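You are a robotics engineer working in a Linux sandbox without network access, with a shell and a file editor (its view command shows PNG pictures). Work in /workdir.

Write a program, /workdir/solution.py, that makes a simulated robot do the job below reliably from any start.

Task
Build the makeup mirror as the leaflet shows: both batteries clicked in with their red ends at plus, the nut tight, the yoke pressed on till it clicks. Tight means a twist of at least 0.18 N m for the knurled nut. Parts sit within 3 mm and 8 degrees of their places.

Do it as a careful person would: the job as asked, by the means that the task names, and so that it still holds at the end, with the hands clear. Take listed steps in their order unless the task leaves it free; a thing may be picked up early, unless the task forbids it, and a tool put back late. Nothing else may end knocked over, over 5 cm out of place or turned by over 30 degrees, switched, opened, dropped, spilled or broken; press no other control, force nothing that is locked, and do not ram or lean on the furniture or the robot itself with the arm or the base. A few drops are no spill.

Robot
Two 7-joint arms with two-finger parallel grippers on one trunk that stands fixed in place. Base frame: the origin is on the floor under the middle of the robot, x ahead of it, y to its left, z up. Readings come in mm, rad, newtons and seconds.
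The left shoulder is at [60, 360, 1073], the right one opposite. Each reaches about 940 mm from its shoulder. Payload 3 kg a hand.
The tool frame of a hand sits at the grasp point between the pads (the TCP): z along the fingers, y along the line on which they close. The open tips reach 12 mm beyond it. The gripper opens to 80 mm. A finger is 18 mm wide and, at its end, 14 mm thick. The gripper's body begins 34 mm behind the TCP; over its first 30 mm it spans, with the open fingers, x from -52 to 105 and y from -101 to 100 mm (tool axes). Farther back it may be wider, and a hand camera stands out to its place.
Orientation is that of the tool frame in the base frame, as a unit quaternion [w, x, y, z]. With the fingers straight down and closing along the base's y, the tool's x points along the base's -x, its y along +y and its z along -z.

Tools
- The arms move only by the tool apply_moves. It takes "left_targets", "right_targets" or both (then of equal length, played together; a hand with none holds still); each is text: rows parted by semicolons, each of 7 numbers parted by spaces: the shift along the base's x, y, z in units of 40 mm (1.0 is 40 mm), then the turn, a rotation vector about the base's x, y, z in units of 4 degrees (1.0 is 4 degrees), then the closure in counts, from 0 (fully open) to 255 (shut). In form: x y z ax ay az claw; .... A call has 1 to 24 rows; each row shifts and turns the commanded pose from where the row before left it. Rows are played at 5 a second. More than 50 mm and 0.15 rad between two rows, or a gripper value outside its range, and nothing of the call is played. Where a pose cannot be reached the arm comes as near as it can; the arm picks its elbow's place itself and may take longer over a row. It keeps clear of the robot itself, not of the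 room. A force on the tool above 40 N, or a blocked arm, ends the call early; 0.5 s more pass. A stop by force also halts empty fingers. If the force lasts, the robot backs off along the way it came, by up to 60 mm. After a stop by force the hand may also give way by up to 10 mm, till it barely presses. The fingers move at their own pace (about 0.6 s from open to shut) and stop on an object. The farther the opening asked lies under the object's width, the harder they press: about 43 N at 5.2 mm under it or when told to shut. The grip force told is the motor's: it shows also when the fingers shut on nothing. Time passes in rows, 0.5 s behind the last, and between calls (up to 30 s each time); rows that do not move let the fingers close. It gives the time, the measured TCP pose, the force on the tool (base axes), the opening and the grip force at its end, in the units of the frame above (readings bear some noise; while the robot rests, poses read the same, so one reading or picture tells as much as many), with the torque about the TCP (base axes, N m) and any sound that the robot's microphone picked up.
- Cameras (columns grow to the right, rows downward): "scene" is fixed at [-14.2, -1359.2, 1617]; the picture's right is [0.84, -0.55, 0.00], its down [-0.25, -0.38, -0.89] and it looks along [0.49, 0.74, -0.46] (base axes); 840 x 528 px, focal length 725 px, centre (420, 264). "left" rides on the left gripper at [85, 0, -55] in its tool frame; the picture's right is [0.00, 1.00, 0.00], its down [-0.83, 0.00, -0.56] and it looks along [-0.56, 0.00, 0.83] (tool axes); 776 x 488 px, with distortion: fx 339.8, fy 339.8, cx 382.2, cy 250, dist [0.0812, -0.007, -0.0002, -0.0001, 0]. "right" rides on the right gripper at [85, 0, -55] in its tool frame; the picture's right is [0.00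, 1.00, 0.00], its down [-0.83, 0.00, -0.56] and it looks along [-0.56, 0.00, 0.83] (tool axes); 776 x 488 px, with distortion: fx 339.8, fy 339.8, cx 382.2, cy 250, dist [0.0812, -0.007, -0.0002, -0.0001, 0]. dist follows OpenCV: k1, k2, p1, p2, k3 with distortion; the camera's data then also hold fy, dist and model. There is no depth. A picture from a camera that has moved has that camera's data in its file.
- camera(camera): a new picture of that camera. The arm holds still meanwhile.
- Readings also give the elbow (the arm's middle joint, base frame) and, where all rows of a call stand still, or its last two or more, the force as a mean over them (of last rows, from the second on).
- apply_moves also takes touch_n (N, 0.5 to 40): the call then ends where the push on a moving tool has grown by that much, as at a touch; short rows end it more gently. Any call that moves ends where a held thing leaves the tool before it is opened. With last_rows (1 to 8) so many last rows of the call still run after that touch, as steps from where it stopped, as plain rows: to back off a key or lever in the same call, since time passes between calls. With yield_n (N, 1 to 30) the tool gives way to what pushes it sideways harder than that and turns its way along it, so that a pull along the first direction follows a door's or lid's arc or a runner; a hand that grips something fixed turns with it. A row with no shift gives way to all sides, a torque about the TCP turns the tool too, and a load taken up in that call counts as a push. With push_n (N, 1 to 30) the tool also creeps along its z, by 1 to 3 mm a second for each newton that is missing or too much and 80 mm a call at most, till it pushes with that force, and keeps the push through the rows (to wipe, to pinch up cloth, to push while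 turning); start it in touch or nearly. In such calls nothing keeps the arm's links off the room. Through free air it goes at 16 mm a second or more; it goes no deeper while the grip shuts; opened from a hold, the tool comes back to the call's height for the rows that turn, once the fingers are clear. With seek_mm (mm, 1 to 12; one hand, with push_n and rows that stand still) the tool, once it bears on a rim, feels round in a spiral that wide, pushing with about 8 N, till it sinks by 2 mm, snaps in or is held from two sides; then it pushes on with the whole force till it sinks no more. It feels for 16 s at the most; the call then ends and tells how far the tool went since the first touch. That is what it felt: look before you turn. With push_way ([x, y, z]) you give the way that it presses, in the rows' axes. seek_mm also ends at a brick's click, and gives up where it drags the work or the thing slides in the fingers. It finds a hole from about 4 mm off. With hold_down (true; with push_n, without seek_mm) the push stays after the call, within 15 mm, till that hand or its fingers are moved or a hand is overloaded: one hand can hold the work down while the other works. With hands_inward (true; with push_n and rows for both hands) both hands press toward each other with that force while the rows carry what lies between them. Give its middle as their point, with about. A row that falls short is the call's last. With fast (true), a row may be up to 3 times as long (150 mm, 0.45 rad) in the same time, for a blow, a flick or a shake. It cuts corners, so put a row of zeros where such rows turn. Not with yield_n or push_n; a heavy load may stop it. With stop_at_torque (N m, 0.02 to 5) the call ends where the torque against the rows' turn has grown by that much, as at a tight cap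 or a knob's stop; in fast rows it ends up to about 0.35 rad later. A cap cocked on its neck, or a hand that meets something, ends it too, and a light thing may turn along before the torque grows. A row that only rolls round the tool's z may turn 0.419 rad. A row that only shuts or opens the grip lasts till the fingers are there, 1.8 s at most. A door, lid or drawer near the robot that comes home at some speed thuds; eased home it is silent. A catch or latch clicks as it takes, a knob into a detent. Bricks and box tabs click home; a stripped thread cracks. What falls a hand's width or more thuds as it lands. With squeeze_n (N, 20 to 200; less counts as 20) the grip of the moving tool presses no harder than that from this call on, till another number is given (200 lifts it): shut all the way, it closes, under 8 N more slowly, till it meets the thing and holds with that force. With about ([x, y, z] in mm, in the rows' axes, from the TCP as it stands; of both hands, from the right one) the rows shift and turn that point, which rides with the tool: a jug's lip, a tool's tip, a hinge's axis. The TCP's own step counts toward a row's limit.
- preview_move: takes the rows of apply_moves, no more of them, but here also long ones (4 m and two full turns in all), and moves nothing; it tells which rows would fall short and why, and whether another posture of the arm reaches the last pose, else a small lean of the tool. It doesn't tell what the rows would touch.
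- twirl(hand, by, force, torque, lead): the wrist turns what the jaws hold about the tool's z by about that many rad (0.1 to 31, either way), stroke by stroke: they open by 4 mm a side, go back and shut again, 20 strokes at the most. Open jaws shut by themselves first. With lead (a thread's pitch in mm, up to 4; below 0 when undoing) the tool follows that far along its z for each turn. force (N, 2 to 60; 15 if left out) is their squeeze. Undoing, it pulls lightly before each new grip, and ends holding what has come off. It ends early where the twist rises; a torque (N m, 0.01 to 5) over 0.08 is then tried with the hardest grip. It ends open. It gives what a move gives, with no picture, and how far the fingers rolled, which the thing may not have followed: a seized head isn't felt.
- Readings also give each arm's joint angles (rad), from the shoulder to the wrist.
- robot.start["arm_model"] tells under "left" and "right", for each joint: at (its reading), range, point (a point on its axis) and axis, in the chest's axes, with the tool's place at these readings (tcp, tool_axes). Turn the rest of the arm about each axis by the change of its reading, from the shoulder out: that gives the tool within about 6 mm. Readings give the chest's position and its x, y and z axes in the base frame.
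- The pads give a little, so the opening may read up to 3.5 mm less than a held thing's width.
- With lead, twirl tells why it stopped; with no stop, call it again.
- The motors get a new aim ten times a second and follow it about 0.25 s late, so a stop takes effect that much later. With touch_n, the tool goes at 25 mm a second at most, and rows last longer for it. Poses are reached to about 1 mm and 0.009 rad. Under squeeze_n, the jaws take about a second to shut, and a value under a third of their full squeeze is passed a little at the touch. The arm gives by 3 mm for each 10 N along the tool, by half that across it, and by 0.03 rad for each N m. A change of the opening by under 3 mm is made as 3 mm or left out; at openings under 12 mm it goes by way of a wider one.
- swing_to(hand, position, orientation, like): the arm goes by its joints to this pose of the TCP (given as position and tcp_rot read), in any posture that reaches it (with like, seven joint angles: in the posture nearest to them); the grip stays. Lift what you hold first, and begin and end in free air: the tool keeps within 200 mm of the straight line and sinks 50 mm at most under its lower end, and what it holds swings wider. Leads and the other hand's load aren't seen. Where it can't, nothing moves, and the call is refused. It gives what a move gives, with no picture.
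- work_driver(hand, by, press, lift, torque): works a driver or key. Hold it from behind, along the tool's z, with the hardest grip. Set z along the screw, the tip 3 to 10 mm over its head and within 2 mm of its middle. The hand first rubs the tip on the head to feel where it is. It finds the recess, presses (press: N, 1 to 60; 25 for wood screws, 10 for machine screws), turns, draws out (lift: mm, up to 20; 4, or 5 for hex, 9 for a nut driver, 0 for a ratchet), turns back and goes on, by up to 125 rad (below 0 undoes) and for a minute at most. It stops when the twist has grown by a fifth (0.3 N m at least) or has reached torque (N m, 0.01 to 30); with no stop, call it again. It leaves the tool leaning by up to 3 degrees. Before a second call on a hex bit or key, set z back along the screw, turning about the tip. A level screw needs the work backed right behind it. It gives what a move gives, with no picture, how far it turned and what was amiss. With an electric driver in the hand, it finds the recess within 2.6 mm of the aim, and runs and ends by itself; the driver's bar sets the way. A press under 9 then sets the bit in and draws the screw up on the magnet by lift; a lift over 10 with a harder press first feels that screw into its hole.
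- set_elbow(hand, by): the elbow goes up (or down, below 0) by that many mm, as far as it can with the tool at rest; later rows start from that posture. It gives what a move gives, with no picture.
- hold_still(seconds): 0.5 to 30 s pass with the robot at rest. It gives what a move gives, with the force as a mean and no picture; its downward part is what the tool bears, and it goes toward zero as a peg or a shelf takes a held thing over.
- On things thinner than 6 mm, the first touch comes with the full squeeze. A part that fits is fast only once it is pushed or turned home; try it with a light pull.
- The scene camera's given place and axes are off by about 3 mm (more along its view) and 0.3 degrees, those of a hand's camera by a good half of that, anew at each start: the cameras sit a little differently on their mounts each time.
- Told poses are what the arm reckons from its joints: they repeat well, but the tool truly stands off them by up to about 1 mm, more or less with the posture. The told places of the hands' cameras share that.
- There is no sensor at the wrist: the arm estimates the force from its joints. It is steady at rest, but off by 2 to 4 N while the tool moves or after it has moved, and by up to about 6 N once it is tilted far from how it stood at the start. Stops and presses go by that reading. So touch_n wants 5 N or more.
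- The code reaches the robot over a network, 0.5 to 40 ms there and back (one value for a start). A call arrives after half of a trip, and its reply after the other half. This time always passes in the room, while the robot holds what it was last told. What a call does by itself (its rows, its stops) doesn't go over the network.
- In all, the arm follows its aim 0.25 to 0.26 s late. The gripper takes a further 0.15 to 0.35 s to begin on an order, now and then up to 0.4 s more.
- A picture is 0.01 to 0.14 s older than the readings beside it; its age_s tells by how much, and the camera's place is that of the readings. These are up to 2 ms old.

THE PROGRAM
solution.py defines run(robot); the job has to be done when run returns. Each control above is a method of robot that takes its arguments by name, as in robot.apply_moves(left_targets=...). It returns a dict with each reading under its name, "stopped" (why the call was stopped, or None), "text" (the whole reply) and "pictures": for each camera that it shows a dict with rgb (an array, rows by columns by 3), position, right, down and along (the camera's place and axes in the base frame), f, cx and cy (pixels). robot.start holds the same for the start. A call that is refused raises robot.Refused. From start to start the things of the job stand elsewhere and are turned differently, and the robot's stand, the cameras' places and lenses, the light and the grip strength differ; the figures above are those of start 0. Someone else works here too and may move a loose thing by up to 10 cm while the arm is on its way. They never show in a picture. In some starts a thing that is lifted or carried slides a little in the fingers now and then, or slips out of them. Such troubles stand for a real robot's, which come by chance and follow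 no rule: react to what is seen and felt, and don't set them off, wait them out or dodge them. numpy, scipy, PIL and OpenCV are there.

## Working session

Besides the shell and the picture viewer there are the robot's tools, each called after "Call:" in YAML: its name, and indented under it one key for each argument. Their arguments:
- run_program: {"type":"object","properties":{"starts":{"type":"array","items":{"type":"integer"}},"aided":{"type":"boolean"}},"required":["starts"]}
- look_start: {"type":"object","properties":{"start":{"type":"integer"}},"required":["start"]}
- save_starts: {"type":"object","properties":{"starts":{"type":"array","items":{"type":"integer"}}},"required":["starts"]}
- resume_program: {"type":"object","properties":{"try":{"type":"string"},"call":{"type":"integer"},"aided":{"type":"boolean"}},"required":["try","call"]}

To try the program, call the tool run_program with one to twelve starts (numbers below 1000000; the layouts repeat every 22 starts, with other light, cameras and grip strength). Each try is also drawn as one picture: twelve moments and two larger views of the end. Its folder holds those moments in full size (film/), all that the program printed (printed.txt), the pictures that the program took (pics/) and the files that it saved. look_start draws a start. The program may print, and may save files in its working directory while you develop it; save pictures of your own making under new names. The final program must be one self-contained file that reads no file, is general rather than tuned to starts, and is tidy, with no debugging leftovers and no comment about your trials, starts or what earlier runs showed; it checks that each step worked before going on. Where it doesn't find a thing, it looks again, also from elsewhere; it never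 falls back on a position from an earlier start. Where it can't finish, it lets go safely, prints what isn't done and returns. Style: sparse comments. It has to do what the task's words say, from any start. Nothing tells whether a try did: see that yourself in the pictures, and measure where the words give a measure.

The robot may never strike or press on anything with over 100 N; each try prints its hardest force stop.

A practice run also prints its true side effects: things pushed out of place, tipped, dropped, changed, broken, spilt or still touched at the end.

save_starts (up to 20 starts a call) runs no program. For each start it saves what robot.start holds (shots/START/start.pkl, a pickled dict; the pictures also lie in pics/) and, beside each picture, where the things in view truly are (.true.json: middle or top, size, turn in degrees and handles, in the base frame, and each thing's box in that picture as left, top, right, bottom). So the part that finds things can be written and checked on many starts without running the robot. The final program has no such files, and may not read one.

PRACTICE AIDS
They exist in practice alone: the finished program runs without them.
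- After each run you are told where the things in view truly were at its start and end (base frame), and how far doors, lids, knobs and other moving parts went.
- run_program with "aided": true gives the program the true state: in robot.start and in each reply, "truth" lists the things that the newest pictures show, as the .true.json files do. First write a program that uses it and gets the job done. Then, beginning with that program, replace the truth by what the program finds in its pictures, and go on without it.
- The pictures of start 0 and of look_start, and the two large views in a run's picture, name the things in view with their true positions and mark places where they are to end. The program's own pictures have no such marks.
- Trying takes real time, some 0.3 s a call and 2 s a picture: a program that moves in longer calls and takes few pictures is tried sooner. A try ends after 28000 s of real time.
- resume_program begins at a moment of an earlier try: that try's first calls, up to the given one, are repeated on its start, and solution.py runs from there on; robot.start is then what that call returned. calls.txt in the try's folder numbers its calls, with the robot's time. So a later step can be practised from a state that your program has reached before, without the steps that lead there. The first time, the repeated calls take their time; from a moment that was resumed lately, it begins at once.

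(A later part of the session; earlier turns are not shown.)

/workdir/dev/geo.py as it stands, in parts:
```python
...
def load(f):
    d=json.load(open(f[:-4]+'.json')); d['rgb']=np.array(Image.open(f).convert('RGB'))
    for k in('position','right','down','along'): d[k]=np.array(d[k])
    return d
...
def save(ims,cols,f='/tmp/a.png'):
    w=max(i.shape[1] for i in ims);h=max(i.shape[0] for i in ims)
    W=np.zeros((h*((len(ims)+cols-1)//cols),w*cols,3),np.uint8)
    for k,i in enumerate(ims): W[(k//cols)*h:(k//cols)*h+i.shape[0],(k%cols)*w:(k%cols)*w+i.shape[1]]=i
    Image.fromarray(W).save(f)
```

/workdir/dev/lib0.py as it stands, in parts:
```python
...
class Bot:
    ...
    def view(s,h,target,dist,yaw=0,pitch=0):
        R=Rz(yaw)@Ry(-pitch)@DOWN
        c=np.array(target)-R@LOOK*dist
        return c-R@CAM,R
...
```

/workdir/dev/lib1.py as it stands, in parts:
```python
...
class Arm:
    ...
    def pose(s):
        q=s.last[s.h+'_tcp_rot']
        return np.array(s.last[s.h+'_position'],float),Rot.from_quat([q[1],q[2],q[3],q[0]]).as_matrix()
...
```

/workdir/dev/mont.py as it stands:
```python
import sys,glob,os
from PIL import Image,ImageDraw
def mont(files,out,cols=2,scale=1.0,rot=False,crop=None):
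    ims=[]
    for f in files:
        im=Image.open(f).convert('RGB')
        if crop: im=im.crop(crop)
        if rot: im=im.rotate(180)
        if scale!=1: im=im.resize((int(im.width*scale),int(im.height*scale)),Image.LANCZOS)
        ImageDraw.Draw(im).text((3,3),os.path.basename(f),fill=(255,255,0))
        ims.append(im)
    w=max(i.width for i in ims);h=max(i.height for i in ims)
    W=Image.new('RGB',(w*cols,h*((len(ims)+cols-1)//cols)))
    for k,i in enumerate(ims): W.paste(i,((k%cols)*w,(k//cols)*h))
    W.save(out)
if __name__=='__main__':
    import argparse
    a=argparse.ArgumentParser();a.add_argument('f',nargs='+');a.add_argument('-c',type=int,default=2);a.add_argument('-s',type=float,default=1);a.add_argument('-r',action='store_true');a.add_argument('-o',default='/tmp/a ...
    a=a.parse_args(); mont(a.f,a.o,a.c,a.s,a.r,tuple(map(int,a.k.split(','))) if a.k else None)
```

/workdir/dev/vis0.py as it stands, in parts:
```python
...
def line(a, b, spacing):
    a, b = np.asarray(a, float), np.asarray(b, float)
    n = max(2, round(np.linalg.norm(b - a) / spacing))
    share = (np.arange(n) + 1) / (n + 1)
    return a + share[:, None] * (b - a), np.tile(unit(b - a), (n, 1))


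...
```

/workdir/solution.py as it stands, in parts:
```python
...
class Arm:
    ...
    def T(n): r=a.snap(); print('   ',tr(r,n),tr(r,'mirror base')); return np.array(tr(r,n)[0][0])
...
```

```bash
cd /workdir; ls runs/003_start11/pics/*.png | xargs -n1 basename | tr '\n' ' '; echo; for r in 004 005 006 007 008 009 010 011 012; do echo $r $(ls runs/${r}_start11/pics/*.png | xargs -n1 basename | tr '\n' ' '); done; python3 dev/mont.py -c 2 -r -o /tmp/a.png shots/0/pics/000_left.png shots/0/pics/000_right.png shots/5/pics/000_left.png shots/5/pics/000_right.png shots/9/pics/000_left.png shots/9/pics/000_right.png
```

```text
000_left.png 000_right.png 000_scene.png 002_left.png 004_left.png 006_left.png 009_left.png 011_left.png 013_left.png 015_left.png 018_left.png 020_left.png 022_left.png 026_left.png 028_left.png 031_left.png 033_left.png 035_left.png 039_right.png 041_right.png 043_right.png 046_right.png 049_right.png 053_right.png 055_right.png 058_right.png 061_right.png 064_right.png 066_right.png 
004 000_left.png 000_right.png 000_scene.png 005_left.png 010_left.png 016_right.png 021_right.png 027_right.png 034_right.png 040_right.png 046_right.png 048_right.png 052_right.png
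005 000_left.png 000_right.png 000_scene.png 051_right.png
006 000_left.png 000_right.png 000_scene.png 005_right.png 009_right.png 016_right.png 018_right.png 020_right.png 025_right.png 027_right.png 030_right.png 035_right.png 039_right.png 046_right.png 048_right.png 051_right.png 055_right.png 058_right.png 060_right.png
007 068_right.png 073_right.png 077_right.png 080_right.png 083_right.png 088_right.png 093_right.png 099_right.png 101_right.png 105_right.png 108_right.png 113_right.png 118_right.png 120_right.png
008 064_right.png 067_right.png 069_right.png 071_right.png 074_right.png 078_right.png 085_right.png 088_right.png 091_right.png 107_right.png 110_right.png 126_right.png 129_right.png 132_right.png 135_right.png
009 068_right.png 071_right.png 073_right.png 078_right.png 082_right.png 085_right.png 088_right.png 102_right.png 104_right.png 108_right.png 120_right.png 122_right.png 125_right.png 128_right.png 131_right.png
010 127_right.png 130_right.png 133_right.png 136_right.png 138_right.png 140_right.png 142_right.png 144_right.png 147_right.png 149_right.png 151_right.png 153_right.png 155_right.png 157_right.png
011 109_right.png 121_right.png 124_right.png 127_right.png 130_right.png 133_right.png 135_right.png 138_right.png 140_right.png 142_right.png 144_right.png 146_right.png 148_right.png 150_right.png 152_right.png 154_right.png 156_right.png 158_right.png 160_right.png
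012 162_right.png 168_right.png 172_right.png 174_right.png 178_right.png 180_right.png 184_right.png 186_right.png 188_right.png 194_right.png 197_right.png 201_right.png 205_right.png 207_right.png 209_right.png 215_right.png
```

View /tmp/a.png

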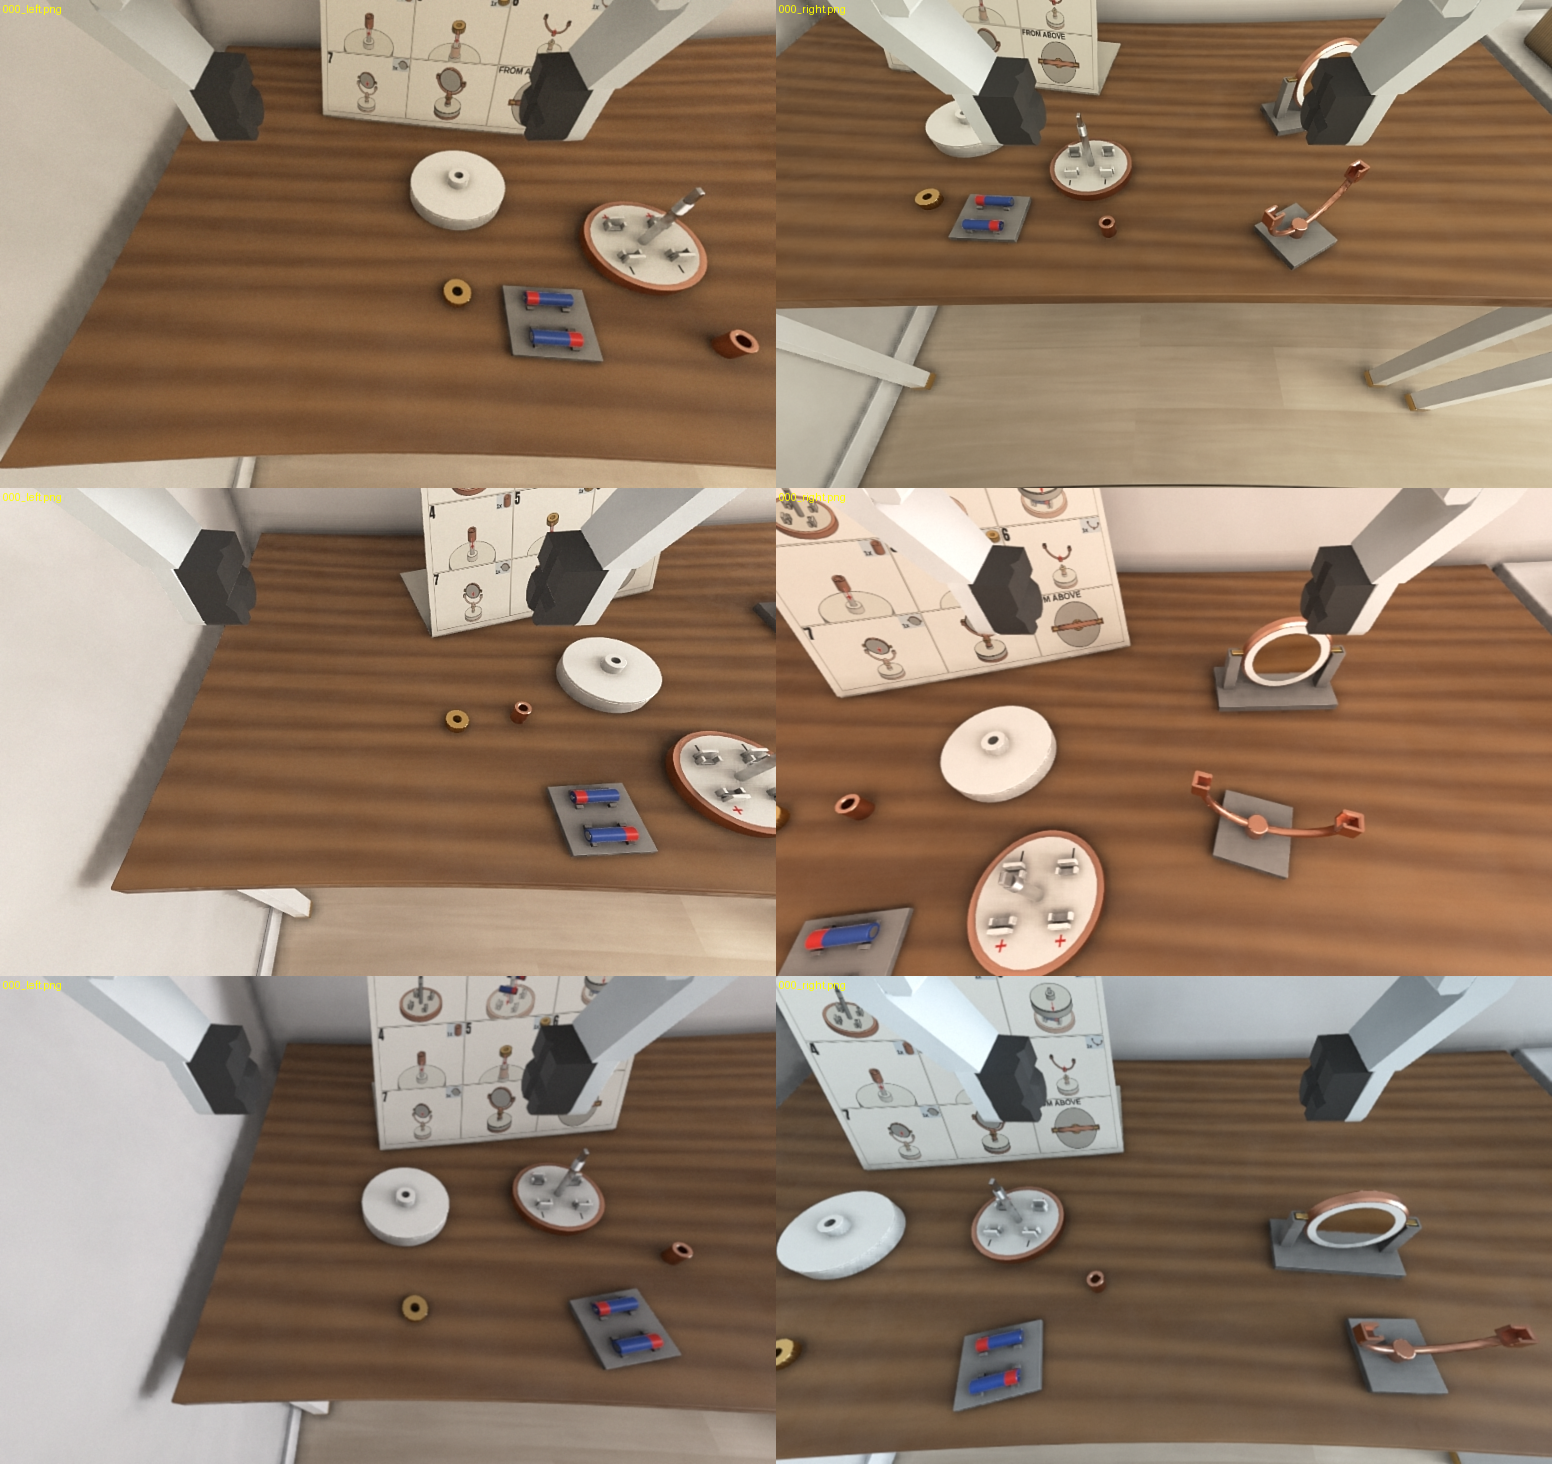

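```bash
cd /workdir; python3 - <<'E'
import sys,pickle; sys.path.insert(0,'dev')
from geo import *
ws=[];ims=[]
for s in range(40):
    d=pickle.load(open(f'shots/{s}/start.pkl','rb'))
    ws.append((d['left_grip_width'],d['right_grip_width']))
    if s<3: print({k:(v if k!='rgb' else v.shape) for k,v in d['pictures']['right'].items()})
    ims+= [d['pictures'][h]['rgb'] for h in('left','right')]
print(ws)
print(d.keys()); print(d['arm_model']['right'])
def crop(im): return cv2.resize(im[320:488,440:640][::-1,::-1].copy(),None,fx=3,fy=3,interpolation=cv2.INTER_CUBIC)
save([crop(ims[k]) for k in (0,1,2,3,4,5)],3)
E
```

```text
{'position': array([ 360.6, -257.1, 1146.1]), 'right': array([-1.0e-04,  1.0e+00, -1.1e-03]), 'down': array([8.258e-01, 7.000e-04, 5.640e-01]), 'along': array([ 5.640e-01, -8.000e-04, -8.258e-01]), 'f': 339.8, 'cx': 382.2, 'cy': 250.0, 'fy': 339.8, 'dist': array([ 0.0812, -0.007 , -0.0002, -0.0001,  0.    ]), 'model': 'radial', 'age_s': 0.038, 'rgb': (488, 776, 3)}
{'position': array([ 609.4, -360.5, 1034.5]), 'right': array([-6.0e-04,  1.0e+00,  1.4e-03]), 'down': array([ 8.272e-01, -3.000e-04,  5.620e-01]), 'along': array([ 0.562 ,  0.0014, -0.8272]), 'f': 339.8, 'cx': 382.2, 'cy': 250.0, 'fy': 339.8, 'dist': array([ 0.0812, -0.007 , -0.0002, -0.0001,  0.    ]), 'model': 'radial', 'age_s': 0.109, 'rgb': (488, 776, 3)}
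{'position': array([ 500.5, -284. , 1097.6]), 'right': array([-0.    ,  1.    , -0.0012]), 'down': array([8.273e-01, 7.000e-04, 5.618e-01]), 'along': array([ 0.5618, -0.0009, -0.8273]), 'f': 339.8, 'cx': 382.2, 'cy': 250.0, 'fy': 339.8, 'dist': array([ 0.0812, -0.007 , -0.0002, -0.0001,  0.    ]), 'model': 'radial', 'age_s': 0.044, 'rgb': (488, 776, 3)}
[(80.1, 80.1), (80.1, 80.1), (79.9, 79.9), (80.1, 80.1), (80.0, 80.0), (80.0, 80.0), (79.9, 79.9), (80.1, 80.1), (80.0, 80.0), (80.0, 80.0), (80.0, 80.0), (79.9, 79.9), (80.0, 80.0), (80.0, 80.0), (79.9, 79.9), (80.1, 80.1), (80.0, 80.0), (80.0, 80.0), (80.0, 80.0), (80.1, 80.1), (79.9, 79.9), (79.9, 79.9), (80.0, 80.0), (80.0, 80.0), (80.0, 80.0), (79.9, 79.9), (79.9, 79.9), (80.0, 80.0), (80.0, 80.0), (80.0, 80.0), (79.9, 79.9), (80.1, 80.1), (80.0, 80.0), (80.0, 80.0), (80.0, 80.0), (79.9, 79.9), (80.0, 80.0), (80.1, 80.1), (80.0, 80.0), (80.2, 80.2)]
dict_keys(['stopped', 'text', 'time_s', 'left_position', 'left_tcp_rot', 'left_ft_force', 'left_wrist_torque', 'left_grip_width', 'left_finger_force', 'left_joint angles', 'left_elbow', 'right_position', 'right_tcp_rot', 'right_ft_force', 'right_wrist_torque', 'right_grip_width', 'right_finger_force', 'right_joint angles', 'right_elbow', 'chest position', 'chest axes', 'pictures', 'arm_model'])
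{'at': [0.27943, 0.3557, 0.08395, 1.53764, -0.03089, 1.24878, 0.36757], 'range': [[-2.86234, 2.86234], [-1.72788, 1.72788], [-2.86234, 2.86234], [0.10472, 3.03687], [-2.86234, 2.86234], [-0.57596, 3.12414], [-3.64774, 2.07694]], 'point': [[60.0, -360.0, 0.0], [60.0, -360.0, 0.0], [165.8, -329.7, 296.2], [238.0, -301.7, 267.6], [603.1, -163.7, 224.6], [603.1, -163.7, 224.6], [685.3, -132.1, 117.7]], 'axis': [[0.0, 0.0, 1.0], [-0.2758, 0.9612, 0.0], [0.3348, 0.096, 0.9374], [-0.3504, 0.9362, 0.0292], [0.8854, 0.3412, -0.3158], [-0.3596, 0.9331, 0.0], [0.0008, 0.0003, -1.0]], 'slides': [False, False, False, False, False, False, False], 'tcp': [685.4, -132.0, 17.7], 'tool_axes': [[-1.0, -0.0003, -0.0008], [-0.0003, 1.0, 0.0003], [0.0008, 0.0003, -1.0]]}
```

View /tmp/a.png

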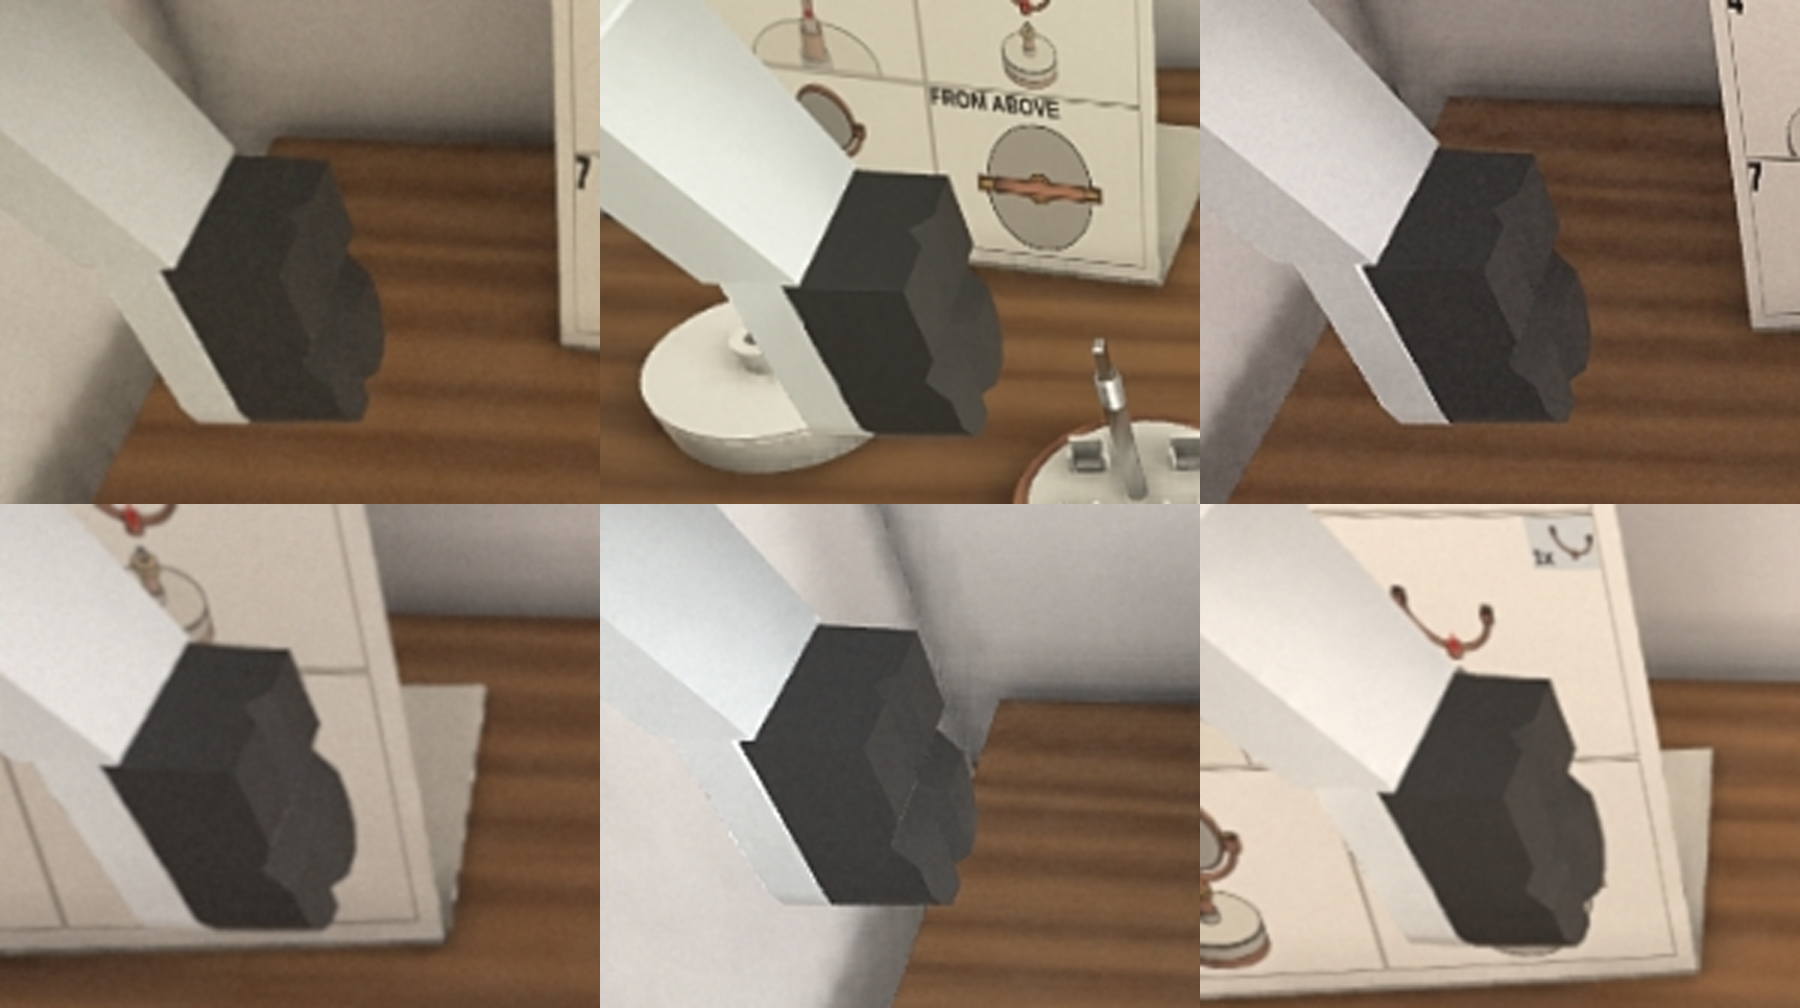

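```bash
cd /workdir; python3 - <<'E'
import sys,pickle; sys.path.insert(0,'dev')
from geo import *
from scipy.spatial.transform import Rotation as Rot
from scipy import ndimage
C=[]
al=[];ref=None;sh=[]
for s in range(40):
    d=pickle.load(open(f'shots/{s}/start.pkl','rb'))
    for h in('left','right'):
        p=d['pictures'][h]; q=d[h+'_tcp_rot']; R=Rot.from_quat([*q[1:],q[0]]).as_matrix()
        C.append(np.r_[R.T@(p['position']-d[h+'_position']),R.T@p['along'],R.T@p['right'],p['f'],p['cx'],p['cy'],p['dist']])
        g=p['rgb'].astype(np.float32).max(2); g=np.clip(g/np.median(g[390:420,555:570]),0.9,1.7)
        if ref is None: ref=g
        t=[]
        for x0,x1 in((500,620),(145,265)):
            m=cv2.matchTemplate(g[320:470,x0-20:x1+20],ref[340:450,x0:x1],cv2.TM_CCOEFF_NORMED)
            m=cv2.resize(m,None,fx=5,fy=5,interpolation=cv2.INTER_CUBIC)
            j,i=np.unravel_index(m.argmax(),m.shape); t+=[(i-2)/5-20,(j-2)/5-20]
        sh.append(t); al.append(p['rgb'])
C=np.array(C); np.set_printoptions(precision=4,suppress=True); print(C.mean(0),C.std(0))
sh=np.array(sh); print(sh.mean(0),sh.std(0)); sh-=sh.mean(0)
out=[]
for k,(x0,x1) in enumerate(((490,690),(75,275))):
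    m=np.mean([cv2.warpAffine(a.astype(np.float32),np.array([[1,0,-t[2*k]],[0,1,-t[2*k+1]]]),(776,488),borderMode=cv2.BORDER_REPLICATE) for a,t in zip(al,sh)],0)
    im=cv2.resize(m[328:488,x0:x1],None,fx=4,fy=4,interpolation=cv2.INTER_CUBIC)
    im=(255*(np.clip(im,0,255)/255)**0.7).astype(np.uint8)
    for x in range((x0+9)//10*10,x1,10):
        cv2.line(im,(int((x-x0+.5)*4),0),(int((x-x0+.5)*4),640),(0,200,255),1) if x%20==0 else None; cv2.putText(im,str(x),(int((x-x0)*4),12),0,0.35,(255,255,0))
    for y in range(330,488,10):
        cv2.line(im,(0,int((y-328+.5)*4)),(800,int((y-328+.5)*4)),(0,200,255),1) if y%20==0 else None; cv2.putText(im,str(y),(0,int((y-328)*4)),0,0.35,(255,255,0))
    out.append(im)
save(out,2)
E
```

```text
[ 85.0582   0.0381 -54.4874  -0.5624   0.0002   0.8269  -0.       1.
  -0.0002 339.8    382.2    250.       0.0812  -0.007   -0.0002  -0.0001
   0.    ] [0.7648 0.7969 0.4243 0.0008 0.0009 0.0005 0.0012 0.     0.001  0.
 0.     0.     0.     0.     0.     0.     0.    ]
[ 3.075   0.33   -7.595   1.4925] [7.9794 4.7145 4.8645 5.2578]
```

View /tmp/a.png

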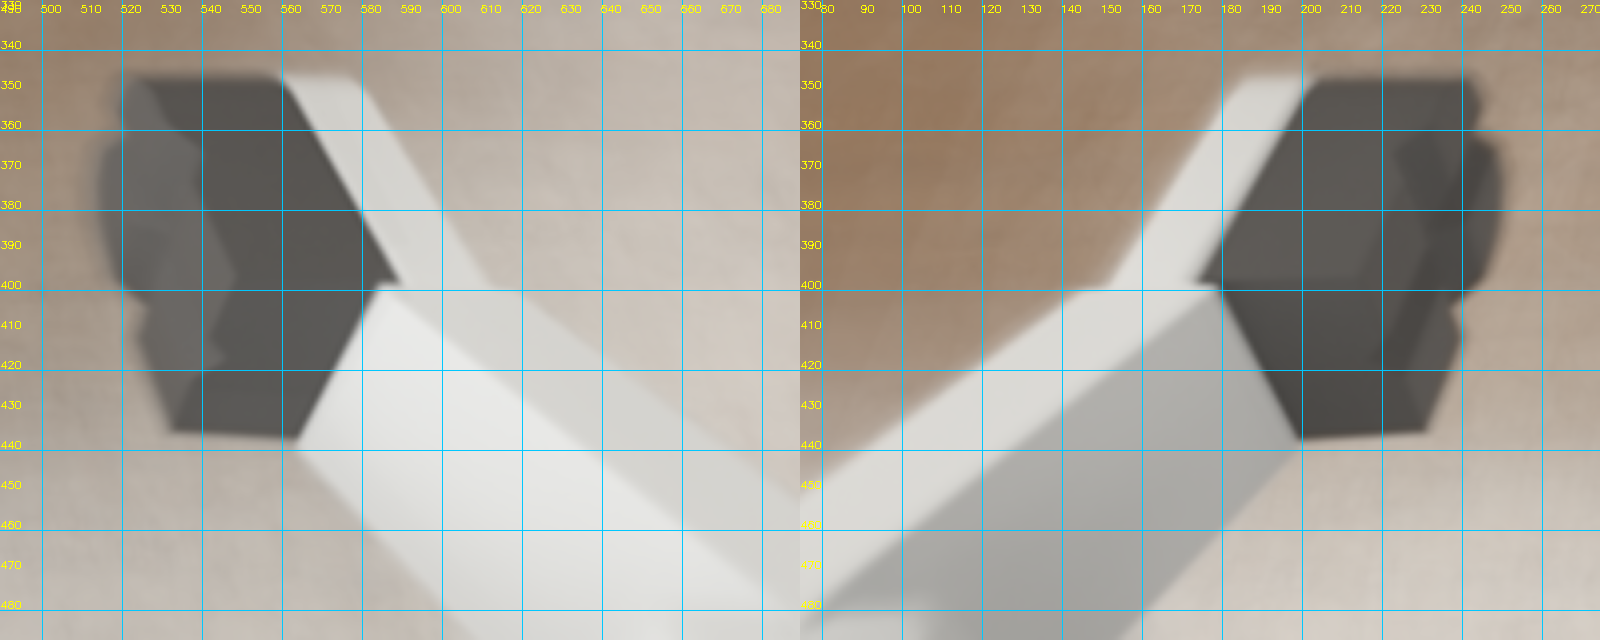

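```bash
cd /workdir; head -c 1500 runs/003_start11/calls.txt; echo; cat runs/003_start11/pics/039_right.json; ls runs/003_start11; cat > dev/vis1.py <<'E'
import math
import cv2
import numpy as np
from scipy.spatial.transform import Rotation as Rot

X, Y, Z = np.eye(3)
SIDES = (-1, 1)
TABLE = 740.0
inv = np.linalg.inv
norm = np.linalg.norm


# ---------------------------------------------------------------- geometry

def turn(axis, degrees):
    return Rot.from_rotvec(np.radians(degrees) * np.asarray(axis, float)).as_matrix()


def frame(position=(0, 0, 0), rotation=np.eye(3)):
    T = np.eye(4)
    T[:3, :3], T[:3, 3] = rotation, position
    return T


def nudge(six):
    return frame(six[:3], Rot.from_rotvec(six[3:], degrees=True).as_matrix())


def six_of(T):
    return np.r_[T[:3, 3], Rot.from_matrix(T[:3, :3]).as_rotvec(degrees=True)]


def apply(T, points):
    return np.asarray(points, float) @ T[:3, :3].T + T[:3, 3]


def unit(v):
    return v / np.maximum(norm(v, axis=-1, keepdims=True), 1e-9)


def wrap(degrees):
    return (degrees + 180) % 360 - 180


def heading(v):
    return math.degrees(math.atan2(v[1], v[0]))


def line(a, b, spacing):
    a, b = np.asarray(a, float), np.asarray(b, float)
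    n = max(2, round(norm(b - a) / spacing))
    share = (np.arange(n) + 1) / (n + 1)
    return a + share[:, None] * (b - a), np.tile(unit(b - a), (n, 1))


class Stroke:
    solid = False

    def __init__(self, a, b):
        self.a, self.b = a, b

    def edges(self, eye, spacing):
        yield line(self.a, self.b, spacing)


class Cylinder:
    """Its shown edges are among the end circles (a, b) and the sides (s)."""

    def __init__(self, a, b, radius, shown="abs", solid=True):
        self.a, self.b = np.array(a, float), np.array(b, float)
        self.radius, self.shown, self.solid = radius, shown, solid
        self.length = norm(self.b - self.a)
        self.axis = (self.b - self.a) / self.length

    def edges(self, eye, spacing):
        away = eye - self.a
        away = away - (away @ self.axis) * self.axis
        e1 = unit(away)
        e2 = np.cross(self.axis, e1)
        count = int(np.clip(2 * np.pi * self.radius / spacing, 12, 120))
        angle = np.linspace(0, 2 * np.pi, count, endpoint=False)[:, None]
        cos, sin = np.cos(angle), np.sin(angle)
        for key, end in (("a", self.a), ("b", self.b)):
            if key in self.shown:
                yield end + self.radius * (cos * e1 + sin * e2), cos * e2 - sin * e1
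        if "s" in self.shown and self.radius < 0.8 * norm(away):
            near = self.radius / norm(away)
            for side in SIDES:
                offset = self.radius * (near * e1 + side * math.sqrt(1 - near ** 2) * e2)
                yield line(self.a + offset, self.b + offset, spacing)

    def span(self, origin, rays, shrink):
        origin = origin - self.a
        height, climb = origin @ self.axis, rays @ self.axis + 1e-9
        o, d = origin - height * self.axis, rays - climb[:, None] * self.axis
        dd, od = (d * d).sum(1) + 1e-9, d @ o
        half = np.sqrt(np.maximum(od ** 2 - dd * (o @ o - (self.radius - shrink) ** 2), 0))
        ends = np.sort([(shrink - height) / climb, (self.length - shrink - height) / climb], axis=0)
        return np.maximum((-od - half) / dd, ends[0]), np.minimum((-od + half) / dd, ends[1])


class Box:
    """Its shown edges are those along the named axes."""

    def __init__(self, xs, ys, zs, shown="xyz", solid=True):
        self.limits, self.shown, self.solid = np.sort(np.array([xs, ys, zs], float)), shown, solid

    def edges(self, eye, spacing):
        for axis, key in enumerate("xyz"):
            i, j = (axis + 1) % 3, (axis + 2) % 3
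            for u in self.limits[i] if key in self.shown else ():
                for v in self.limits[j]:
                    ends = np.zeros((2, 3))
                    ends[:, axis], ends[:, i], ends[:, j] = self.limits[axis], u, v
                    yield line(*ends, spacing)

    def span(self, origin, rays, shrink):
        t = np.sort([(self.limits[:, 0] + shrink - origin) / (rays + 1e-9),
                     (self.limits[:, 1] - shrink - origin) / (rays + 1e-9)], axis=0)
        return t[0].max(1), t[1].min(1)


def post(radius, low, high, shown="abs"):
    return Cylinder((0, 0, low), (0, 0, high), radius, shown)


def circle(radius, height):
    return Cylinder((0, 0, height - 1), (0, 0, height), radius, "b", solid=False)


def hidden(solids, T, eye, points, shrink):
    origin = apply(inv(T), eye)
    rays = apply(inv(T), points) - origin
    blocked = np.zeros(len(points), bool)
    for solid in solids:
        if solid.solid:
            enter, leave = solid.span(origin, rays, shrink)
            blocked |= (leave > np.maximum(enter, 0)) & (enter < 1)
    return blocked


def outline(solids, eye, spacing):
    points, tangents = map(np.concatenate, zip(*[edge for solid in solids for edge in solid.edges(eye, spacing)]))
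    seen = ~hidden(solids, np.eye(4), eye, points, 0.25)
    return points[seen], tangents[seen]


def fingers(width):
    steps = ((9.5, 0, 15, -9, 12), (10, 8, 20, -19, -9), (11, 9, 27, -45, -19))
    return [Box((-half, half), (side * (width / 2 + inner), side * (width / 2 + outer)), (low, high), "")
            for side in SIDES for half, inner, outer, low, high in steps]


# ---------------------------------------------------------------- pictures

def camera_pose(picture):
    axes = np.column_stack([picture[key] for key in ("right", "down", "along")])
    return frame(picture["position"], Rot.from_matrix(axes).as_matrix())


class View:
    """A hand camera's picture. pose is the camera's, tool the hand's; cover lists what blocks the view."""

    def __init__(self, picture, pose, tool, cover=()):
        self.picture, self.pose, self.tool, self.cover = picture, pose, tool, list(cover)
        self.eye = pose[:3, 3]
        r, g, b = cv2.split(cv2.GaussianBlur(picture["rgb"].astype(np.float32), (0, 0), 0.7))
        self.tones = cv2.merge([(r + g + b) / 3, r - g, g - b])

    def project(self, points):
        picture = self.picture
        local = apply(inv(self.pose), points)
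        x, y = np.moveaxis(np.clip(local[..., :2] / np.maximum(local[..., 2:], 1), -2, 2), -1, 0)
        k1, k2, p1, p2, k3 = picture["dist"]
        r = x * x + y * y
        gain = 1 + r * (k1 + r * (k2 + r * k3))
        return np.stack([picture["f"] * (x * gain + 2 * p1 * x * y + p2 * (r + 2 * x * x)) + picture["cx"],
                         picture["fy"] * (y * gain + 2 * p2 * x * y + p1 * (r + 2 * y * y)) + picture["cy"]], -1)

    def sees(self, points, margin=4):
        pixels = self.project(points)
        seen = ((pixels > margin) & (pixels < np.array(self.tones.shape[1::-1]) - margin)).all(1)
        for solids, T in self.cover:
            seen &= ~hidden(solids, T, self.eye, points, -1)
        return seen

    def profiles(self, pixels, normals, offsets):
        """Edge strength across each pixel, at the given offsets along its normal."""
        along = normals[:, ::-1] * (1, -1)
        ends = np.r_[offsets[0] - 1, offsets[0] - 0.5, offsets, offsets[-1] + 0.5, offsets[-1] + 1]
        spots = pixels[:, None] + ends[:, None] * normals[:, None]
        rows = [cv2.remap(self.tones, np.float32(spots + k * along[:, None]), None, cv2.INTER_CUBIC,
                          borderMode=cv2.BORDER_REPLICATE) for k in (-1.3, 0, 1.3)]
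        mean = sum(rows) / 3
        across = norm(mean[:, 3:-1] - mean[:, 1:-3], axis=2)
        askew = norm(rows[2] - rows[0], axis=2)[:, 2:-2] / 2.6
        return across, np.maximum(across - askew, 0)


def edge_terms(solids, T, pivot, view, reach):
    """Edge strengths across a model's visible outline, and how a nudge of the pivot moves that outline."""
    eye = apply(inv(T), view.eye)
    points, tangents = outline(solids, eye, norm(eye) / 90)
    points, tangents = apply(T, points), tangents @ T[:3, :3].T
    pixels = view.project(points)
    ahead = view.project(points + 0.1 * tangents) - pixels
    keep = view.sees(points) & (norm(ahead, axis=1) * norm(points - view.eye, axis=1) > 6)
    if not keep.any():
        return None
    points, pixels, normals = points[keep], pixels[keep], unit(ahead[keep])[:, ::-1] * (1, -1)
    moves = [view.project(apply(pivot @ nudge(step) @ inv(pivot), points)) - pixels for step in 0.1 * np.eye(6)]
    slopes = np.stack([(move * normals).sum(1) * 10 for move in moves], 1)
    return (slopes, *view.profiles(pixels, normals, np.arange(-reach, reach + 0.1, 0.5)))


def nearest_edges(across, clean, reach):
    offsets = np.arange(-reach, reach + 0.1, 0.5)[1:-1]
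    before, middle, after = across[:, :-2], across[:, 1:-1], across[:, 2:]
    peaks = (middle >= before) & (middle > after)
    strength = clean[:, 1:-1] ** 2 / (clean[:, 1:-1] ** 2 + 4.0 ** 2) * peaks
    pick = np.arange(len(across)), (strength * np.exp(-(offsets / reach) ** 2)).argmax(1)
    bend = np.minimum(before[pick] - 2 * middle[pick] + after[pick], -1e-6)
    return offsets[pick[1]] + np.clip(0.25 * (before[pick] - after[pick]) / bend, -0.5, 0.5), strength[pick]


def best_nudge(slopes, clean, reach, spread):
    """A seeded random search for the nudge that puts most of the outline on edges."""
    merit = cv2.GaussianBlur(clean / (clean + 8), (9, 1), 1.5)
    merit[:, [0, -1]] = 0
    rows, best = np.arange(len(slopes)), np.zeros(6)
    dice = np.random.default_rng(0)
    size = np.minimum(spread, 0.6 * reach / np.maximum(np.sqrt((slopes ** 2).mean(0)), 1e-3) / 1.5)
    for scale, count in ((1, 1500), (0.5, 500), (0.25, 300)):
        trials = np.vstack([best, best + scale * size * dice.normal(size=(count, 6))])
        columns = np.clip(np.rint(2 * (trials @ slopes.T + reach)), 0, merit.shape[1] - 1).astype(int)
        best = trials[(merit[rows, columns].mean(1) - 0.003 * ((trials / spread) ** 2).sum(1)).argmax()]
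    return best


def fit(solids, T, views, spread, pivot=None, search=8):
    """Lays a model's edges on those in the pictures. spread is the doubt (mm, degrees) in the pivot's axes.

    Gives the pose and the share of the visible outline that lies on edges."""
    pivot = T if pivot is None else pivot
    spread = np.maximum(spread, 1e-3)
    grip, total, share = inv(pivot) @ T, np.zeros(6), 0.0
    for stage, reach in enumerate((search, 3, 2.5, 2, 2)):
        moved = pivot @ nudge(total)
        terms = [edge_terms(solids, moved @ grip, moved, view, reach) for view in views]
        terms = [term for term in terms if term is not None]
        if sum(len(term[0]) for term in terms) < 12:
            return T, 0.0
        slopes, across, clean = map(np.concatenate, zip(*terms))
        if stage == 0:
            total = best_nudge(slopes, clean, reach, spread) if search > 3 else total
            continue
        gaps, strength = nearest_edges(across, clean, reach)
        step = np.zeros(6)
        for soft in (0.7 * reach, 0.4 * reach, 0.3 * reach):
            weights = strength / (1 + ((gaps - slopes @ step) / soft) ** 2) ** 2
            step = np.linalg.solve(slopes.T * weights @ slopes + np.diag(spread ** -2.0),
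                                   slopes.T @ (weights * gaps) - total / spread ** 2)
        total = total + step
        share = np.mean(strength * np.exp(-(gaps - slopes @ step) ** 2 / 2))
    return pivot @ nudge(total) @ grip, share
E
cat > /tmp/f1.py <<'E'
import sys,pickle; sys.path.insert(0,'/workdir/dev')
from vis1 import *
np.set_printoptions(precision=3,suppress=True,linewidth=160)
NOM=frame((85.05,0,-54.5),Rot.from_matrix(np.column_stack([(0,1,0),(-.8269,0,-.5624),(-.5624,0,.8269)])).as_matrix())
S=[pickle.load(open(f'/workdir/shots/{s}/start.pkl','rb')) for s in range(40)]
P=[(d['pictures'][h],d,h) for d in S for h in('left','right')]
def back(px,axis,val):
    p=P[0][0]; K=np.array([[p['f'],0,p['cx']],[0,p['f'],p['cy']],[0,0,1]])
    x=cv2.undistortPoints(np.array([[px]],float),K,p['dist'])[0,0]; d=NOM[:3,:3]@np.r_[x,1]; o=NOM[:3,3]
    return o+d*(val-o[axis])/d[axis]
if __name__=='__main__':
  for px,ax,v in [((560,346.7),0,9),((588.5,398.5),0,9),((584,398.5),0,9),((563.5,437),0,-9),((531,435),0,-9),((523.5,412),0,-9),((528,346.7),0,9),((202.5,346.7),0,9),((173,398),0,9),((178.5,398.5),0,9),((198.5,437),0,-9),((231,435),0,-9),((240,412),0,-9),((580,348),0,9),((612,399),0,9),((686,450),0,10),((686,478),0,10),((606,486),0,-10)]:
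    print(px,back(px,ax,v))
E
python3 /tmp/f1.py
```

```text
1 1.8 s apply_moves
2 1.8 s camera
3 3.3 s apply_moves
4 3.3 s camera
5 4.4 s apply_moves
6 4.5 s camera
7 5.4 s apply_moves
8 5.4 s camera
9 7.1 s apply_moves
10 7.1 s camera
11 8.2 s apply_moves
12 8.3 s camera
13 9.2 s apply_moves
14 9.2 s camera
15 11.2 s apply_moves
16 11.2 s camera
17 12.7 s apply_moves
18 12.7 s camera
19 13.7 s apply_moves
20 13.7 s camera
21 15.8 s apply_moves
22 18.1 s apply_moves
23 18.1 s camera
24 21.2 s apply_moves
25 21.2 s camera
26 23.5 s apply_moves
27 23.6 s camera
28 25.3 s apply_moves
29 25.3 s camera
30 26.4 s apply_moves
31 26.4 s camera
32 28.2 s apply_moves
33 29.7 s apply_moves
34 29.7 s camera
35 32.0 s apply_moves
36 32.0 s camera
37 34.3 s apply_moves
38 34.3 s camera
39 36.7 s apply_moves
40 36.8 s camera
41 38.6 s apply_moves
42 39.9 s apply_moves
43 39.9 s camera
44 42.8 s apply_moves
45 43.9 s apply_moves
46 43.9 s camera
47 46.2 s apply_moves
48 46.2 s camera
49 49.7 s apply_moves
50 49.7 s camera
51 51.8 s apply_moves
52 52.9 s apply_moves
53 52.9 s camera
54 54.9 s apply_moves
55 54.9 s camera
56 57.6 s apply_moves
57 57.6 s camera
58 60.0 s apply_moves

{"position": [566.6, -213.6, 972.4], "right": [0.0, 1.0, 0.0017], "down": [0.8265, -0.001, 0.5629], "along": [0.5629, 0.0014, -0.8265], "f": 339.8, "cx": 382.2, "cy": 250.0, "fy": 339.8, "dist": [0.0812, -0.007, -0.0002, -0.0001, 0], "model": "radial", "age_s": 0.037}calls.txt
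film
film.png
pics
printed.txt
solution.py
(560, 346.7) [ 9.    48.975  9.946]
(588.5, 398.5) [ 9.    48.798 -5.152]
(584, 398.5) [ 9.    47.763 -5.19 ]
(563.5, 437) [-9.    48.212 -4.65 ]
(531, 435) [-9.    39.894 -4.418]
(523.5, 412) [-9.    40.19   1.844]
(528, 346.7) [ 9.    40.337  9.74 ]
(202.5, 346.7) [  9.    -49.472   9.965]
(173, 398) [  9.    -49.516  -4.993]
(178.5, 398.5) [  9.    -48.186  -5.166]
(198.5, 437) [ -9.    -48.823  -4.618]
(231, 435) [ -9.    -40.517  -4.391]
(240, 412) [ -9.    -40.431   1.859]
(580, 348) [ 9.    54.102  9.644]
(612, 399) [ 9.    54.106 -5.075]
(686, 450) [ 10.     61.535 -16.203]
(686, 478) [ 10.     57.768 -21.26 ]
(606, 486) [-10.    53.46 -15.  ]
```

```bash
cd /workdir; cat > dev/refine.py <<'E'
# dev: refine model dimensions from pictures
import sys; sys.path.insert(0,'/workdir/dev')
from vis1 import *
np.set_printoptions(precision=2,suppress=True,linewidth=170)
def allpts(solids,eye,sp): return list(map(np.concatenate,zip(*[e for s in solids for e in s.edges(eye,sp)])))
def refine(build,par,groups,its=3,reach=2.5,psig=1.0,verbose=True):
    """groups: list of dict(T,views,spread,pivot)"""
    keys=list(par); par=dict(par); par0=dict(par)
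    for it in range(its):
        H=np.eye(len(keys))/psig**2; g=np.array([par0[k]-par[k] for k in keys])/psig**2; sh=[]; res=[]
        solids=build(**par)
        for G in groups:
            piv=G.get('pivot'); piv=G['T'] if piv is None else piv
            T,share=fit(solids,G['T'],G['views'],G['spread'],piv,G.get('search',10)); sh.append(share); G['fit']=T; G['share']=share
            if share<G.get('min',0.3): continue
            moved=T@inv(G['T'])@piv; total=six_of(inv(piv)@moved)
            A=[];B=[];r=[];w=[]
            for v in G['views']:
                eye=apply(inv(T),v.eye); sp=norm(eye)/90
                P,Tn=allpts(solids,eye,sp); W=apply(T,P); px=v.project(W); ah=v.project(apply(T,P+0.1*Tn))-px
                k=~hidden(solids,np.eye(4),eye,P,0.25)&v.sees(W)&(norm(ah,axis=1)*norm(W-v.eye,axis=1)>6)
                if not k.any(): continue
                n=unit(ah[k])[:,::-1]*(1,-1); px=px[k]
                gaps,st=nearest_edges(*v.profiles(px,n,np.arange(-reach,reach+.1,.5)),reach)
                a=np.stack([((v.project(apply(moved@nudge(s)@inv(moved),W[k]))-px)*n).sum(1)*10 for s in 0.1*np.eye(6)],1)
                b=[]
                for key in keys:
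                    for e in(1e-3,-1e-3):
                        P2=allpts(build(**{**par,key:par[key]+e}),eye,sp)[0]
                        if len(P2)==len(P): break
                    b.append(((v.project(apply(T,P2[k]))-px)*n).sum(1)/e)
                A.append(a);B.append(np.stack(b,1));r.append(gaps);w.append(st/(1+(gaps/(0.5*reach))**2)**2)
            A,B,r,w=map(np.concatenate,(A,B,r,w)); spd=np.maximum(G['spread'],1e-3)
            Haa=A.T*w@A+np.diag(spd**-2.); ga=A.T@(w*r)-total/spd**2; Hab=A.T*w@B
            H+=B.T*w@B-Hab.T@np.linalg.solve(Haa,Hab); g+=B.T@(w*r)-Hab.T@np.linalg.solve(Haa,ga)
            res.append(np.sqrt((w*r*r).sum()/w.sum()))
        d=np.linalg.solve(H,g)
        for k,x in zip(keys,d): par[k]+=x
        if verbose: print(it,'share %.3f min %.2f res %.3f'%(np.mean(sh),np.min(sh),np.mean(res)),', '.join('%s=%.2f'%kv for kv in par.items()))
    if verbose: print('  sigma',' '.join('%s %.2f'%kv for kv in zip(keys,np.sqrt(np.diag(inv(H))))))
    return par
def overlay(v,items,size=500,pad=1.2,rot=True,dots=True):
    Q=[]
    for solids,T in items:
        eye=apply(inv(T),v.eye); W=apply(T,outline(solids,eye,norm(eye)/90)[0]); Q.append(v.project(W[v.sees(W)]))
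    q=np.concatenate(Q)
    if len(q)==0: return np.zeros((size,size,3),np.uint8)
    m=(q.min(0)+q.max(0))/2; k=size/(max((q.max(0)-q.min(0)).max(),30)*pad)*(-1 if rot else 1)
    M=np.array([[k,0,size/2-k*m[0]],[0,k,size/2-k*m[1]]])
    im=cv2.warpAffine(v.picture['rgb'],M,(size,size),flags=cv2.INTER_CUBIC)
    if dots:
      for p in q@M[:,:2].T+M[:,2]: cv2.circle(im,(int(round(p[0]*8)),int(round(p[1]*8))),8,(0,255,0),-1,cv2.LINE_AA,3)
    return im
E
cat > /tmp/f2.py <<'E'
import sys; sys.path.insert(0,'/tmp')
from f1 import *
from refine import *
from geo import save
def build(a=49.2,a2=49.2,zt=9.9,b=48.0,b2=48.5,zb=-4.6,zb2=-4.4,c=40.3,c2=40.3,d=54.1):
    return [Stroke((x0,s*y0,z0),(x1,s*y1,z1)) for s in SIDES for (x0,y0,z0),(x1,y1,z1) in (
      ((9,a,9),(9,a2,-5)),((9,41,zt),(9,48,zt)),((9,b,-5),(-9,b2,-4.6)),((-9,48,zb),(-9,40.5,zb2)),((-9,c,-4),(-9,c2,1.5)),((9,d,9),(9,d,-5)))]
par=dict(a=49.2,a2=49.2,zt=9.9,b=48.0,b2=48.5,zb=-4.6,zb2=-4.4,c=40.3,c2=40.3,d=54.1)
G=[]
for p,d,h in P:
    q=d[h+'_tcp_rot']; tool=frame(d[h+'_position'],Rot.from_quat([*q[1:],q[0]]).as_matrix())
    cam=camera_pose(p)
    G.append(dict(T=tool,views=[View(p,cam,tool)],spread=np.array([1.2,1.2,1.2,.15,.15,.15]),pivot=cam,search=14))
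par=refine(build,par,G,3)
E_=np.array([six_of(inv(g['pivot'])@g['fit']@inv(g['T'])@g['pivot']) for g in G]); print(E_.mean(0),E_.std(0)); print(np.sort([g['share'] for g in G])[:10])
told=np.array([six_of(inv(NOM)@inv(g['T'])@g['pivot']) for g in G]); print(told.std(0)); print([np.corrcoef(told[:,i],E_[:,i])[0,1].round(2) for i in range(6)])
print((told-E_).std(0))
o=np.argsort([g['share'] for g in G])[[0,1,2,40]]
save([overlay(G[k]['views'][0],[(build(**par),G[k]['fit'])],800,1.05)[250:550] for k in o],2)
E
time python3 /tmp/f2.py
```

```text
0 share 0.840 min 0.26 res 0.305 a=49.22, a2=49.26, zt=10.23, b=47.93, b2=48.31, zb=-4.50, zb2=-4.29, c=40.16, c2=40.09, d=54.16
1 share 0.874 min 0.26 res 0.215 a=49.24, a2=49.28, zt=10.30, b=47.92, b2=48.30, zb=-4.47, zb2=-4.27, c=40.16, c2=40.09, d=54.19
2 share 0.874 min 0.28 res 0.211 a=49.24, a2=49.28, zt=10.30, b=47.93, b2=48.31, zb=-4.48, zb2=-4.28, c=40.16, c2=40.09, d=54.19
  sigma a 0.08 a2 0.08 zt 0.15 b 0.12 b2 0.12 zb 0.13 zb2 0.13 c 0.06 c2 0.06 d 0.09
[-0.17  0.08 -0.1  -0.01  0.    0.02] [1.18 0.95 1.73 0.03 0.05 0.08]
[0.28 0.37 0.45 0.45 0.47 0.48 0.49 0.52 0.81 0.82]
[0.8  0.63 0.61 0.05 0.05 0.07]
[np.float64(0.49), np.float64(0.46), np.float64(0.28), np.float64(0.22), np.float64(0.36), np.float64(0.48)]
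[1.05 0.86 1.67 0.06 0.06 0.08]
real	0m5.299s
user	0m8.235s
sys	0m0.557s
```

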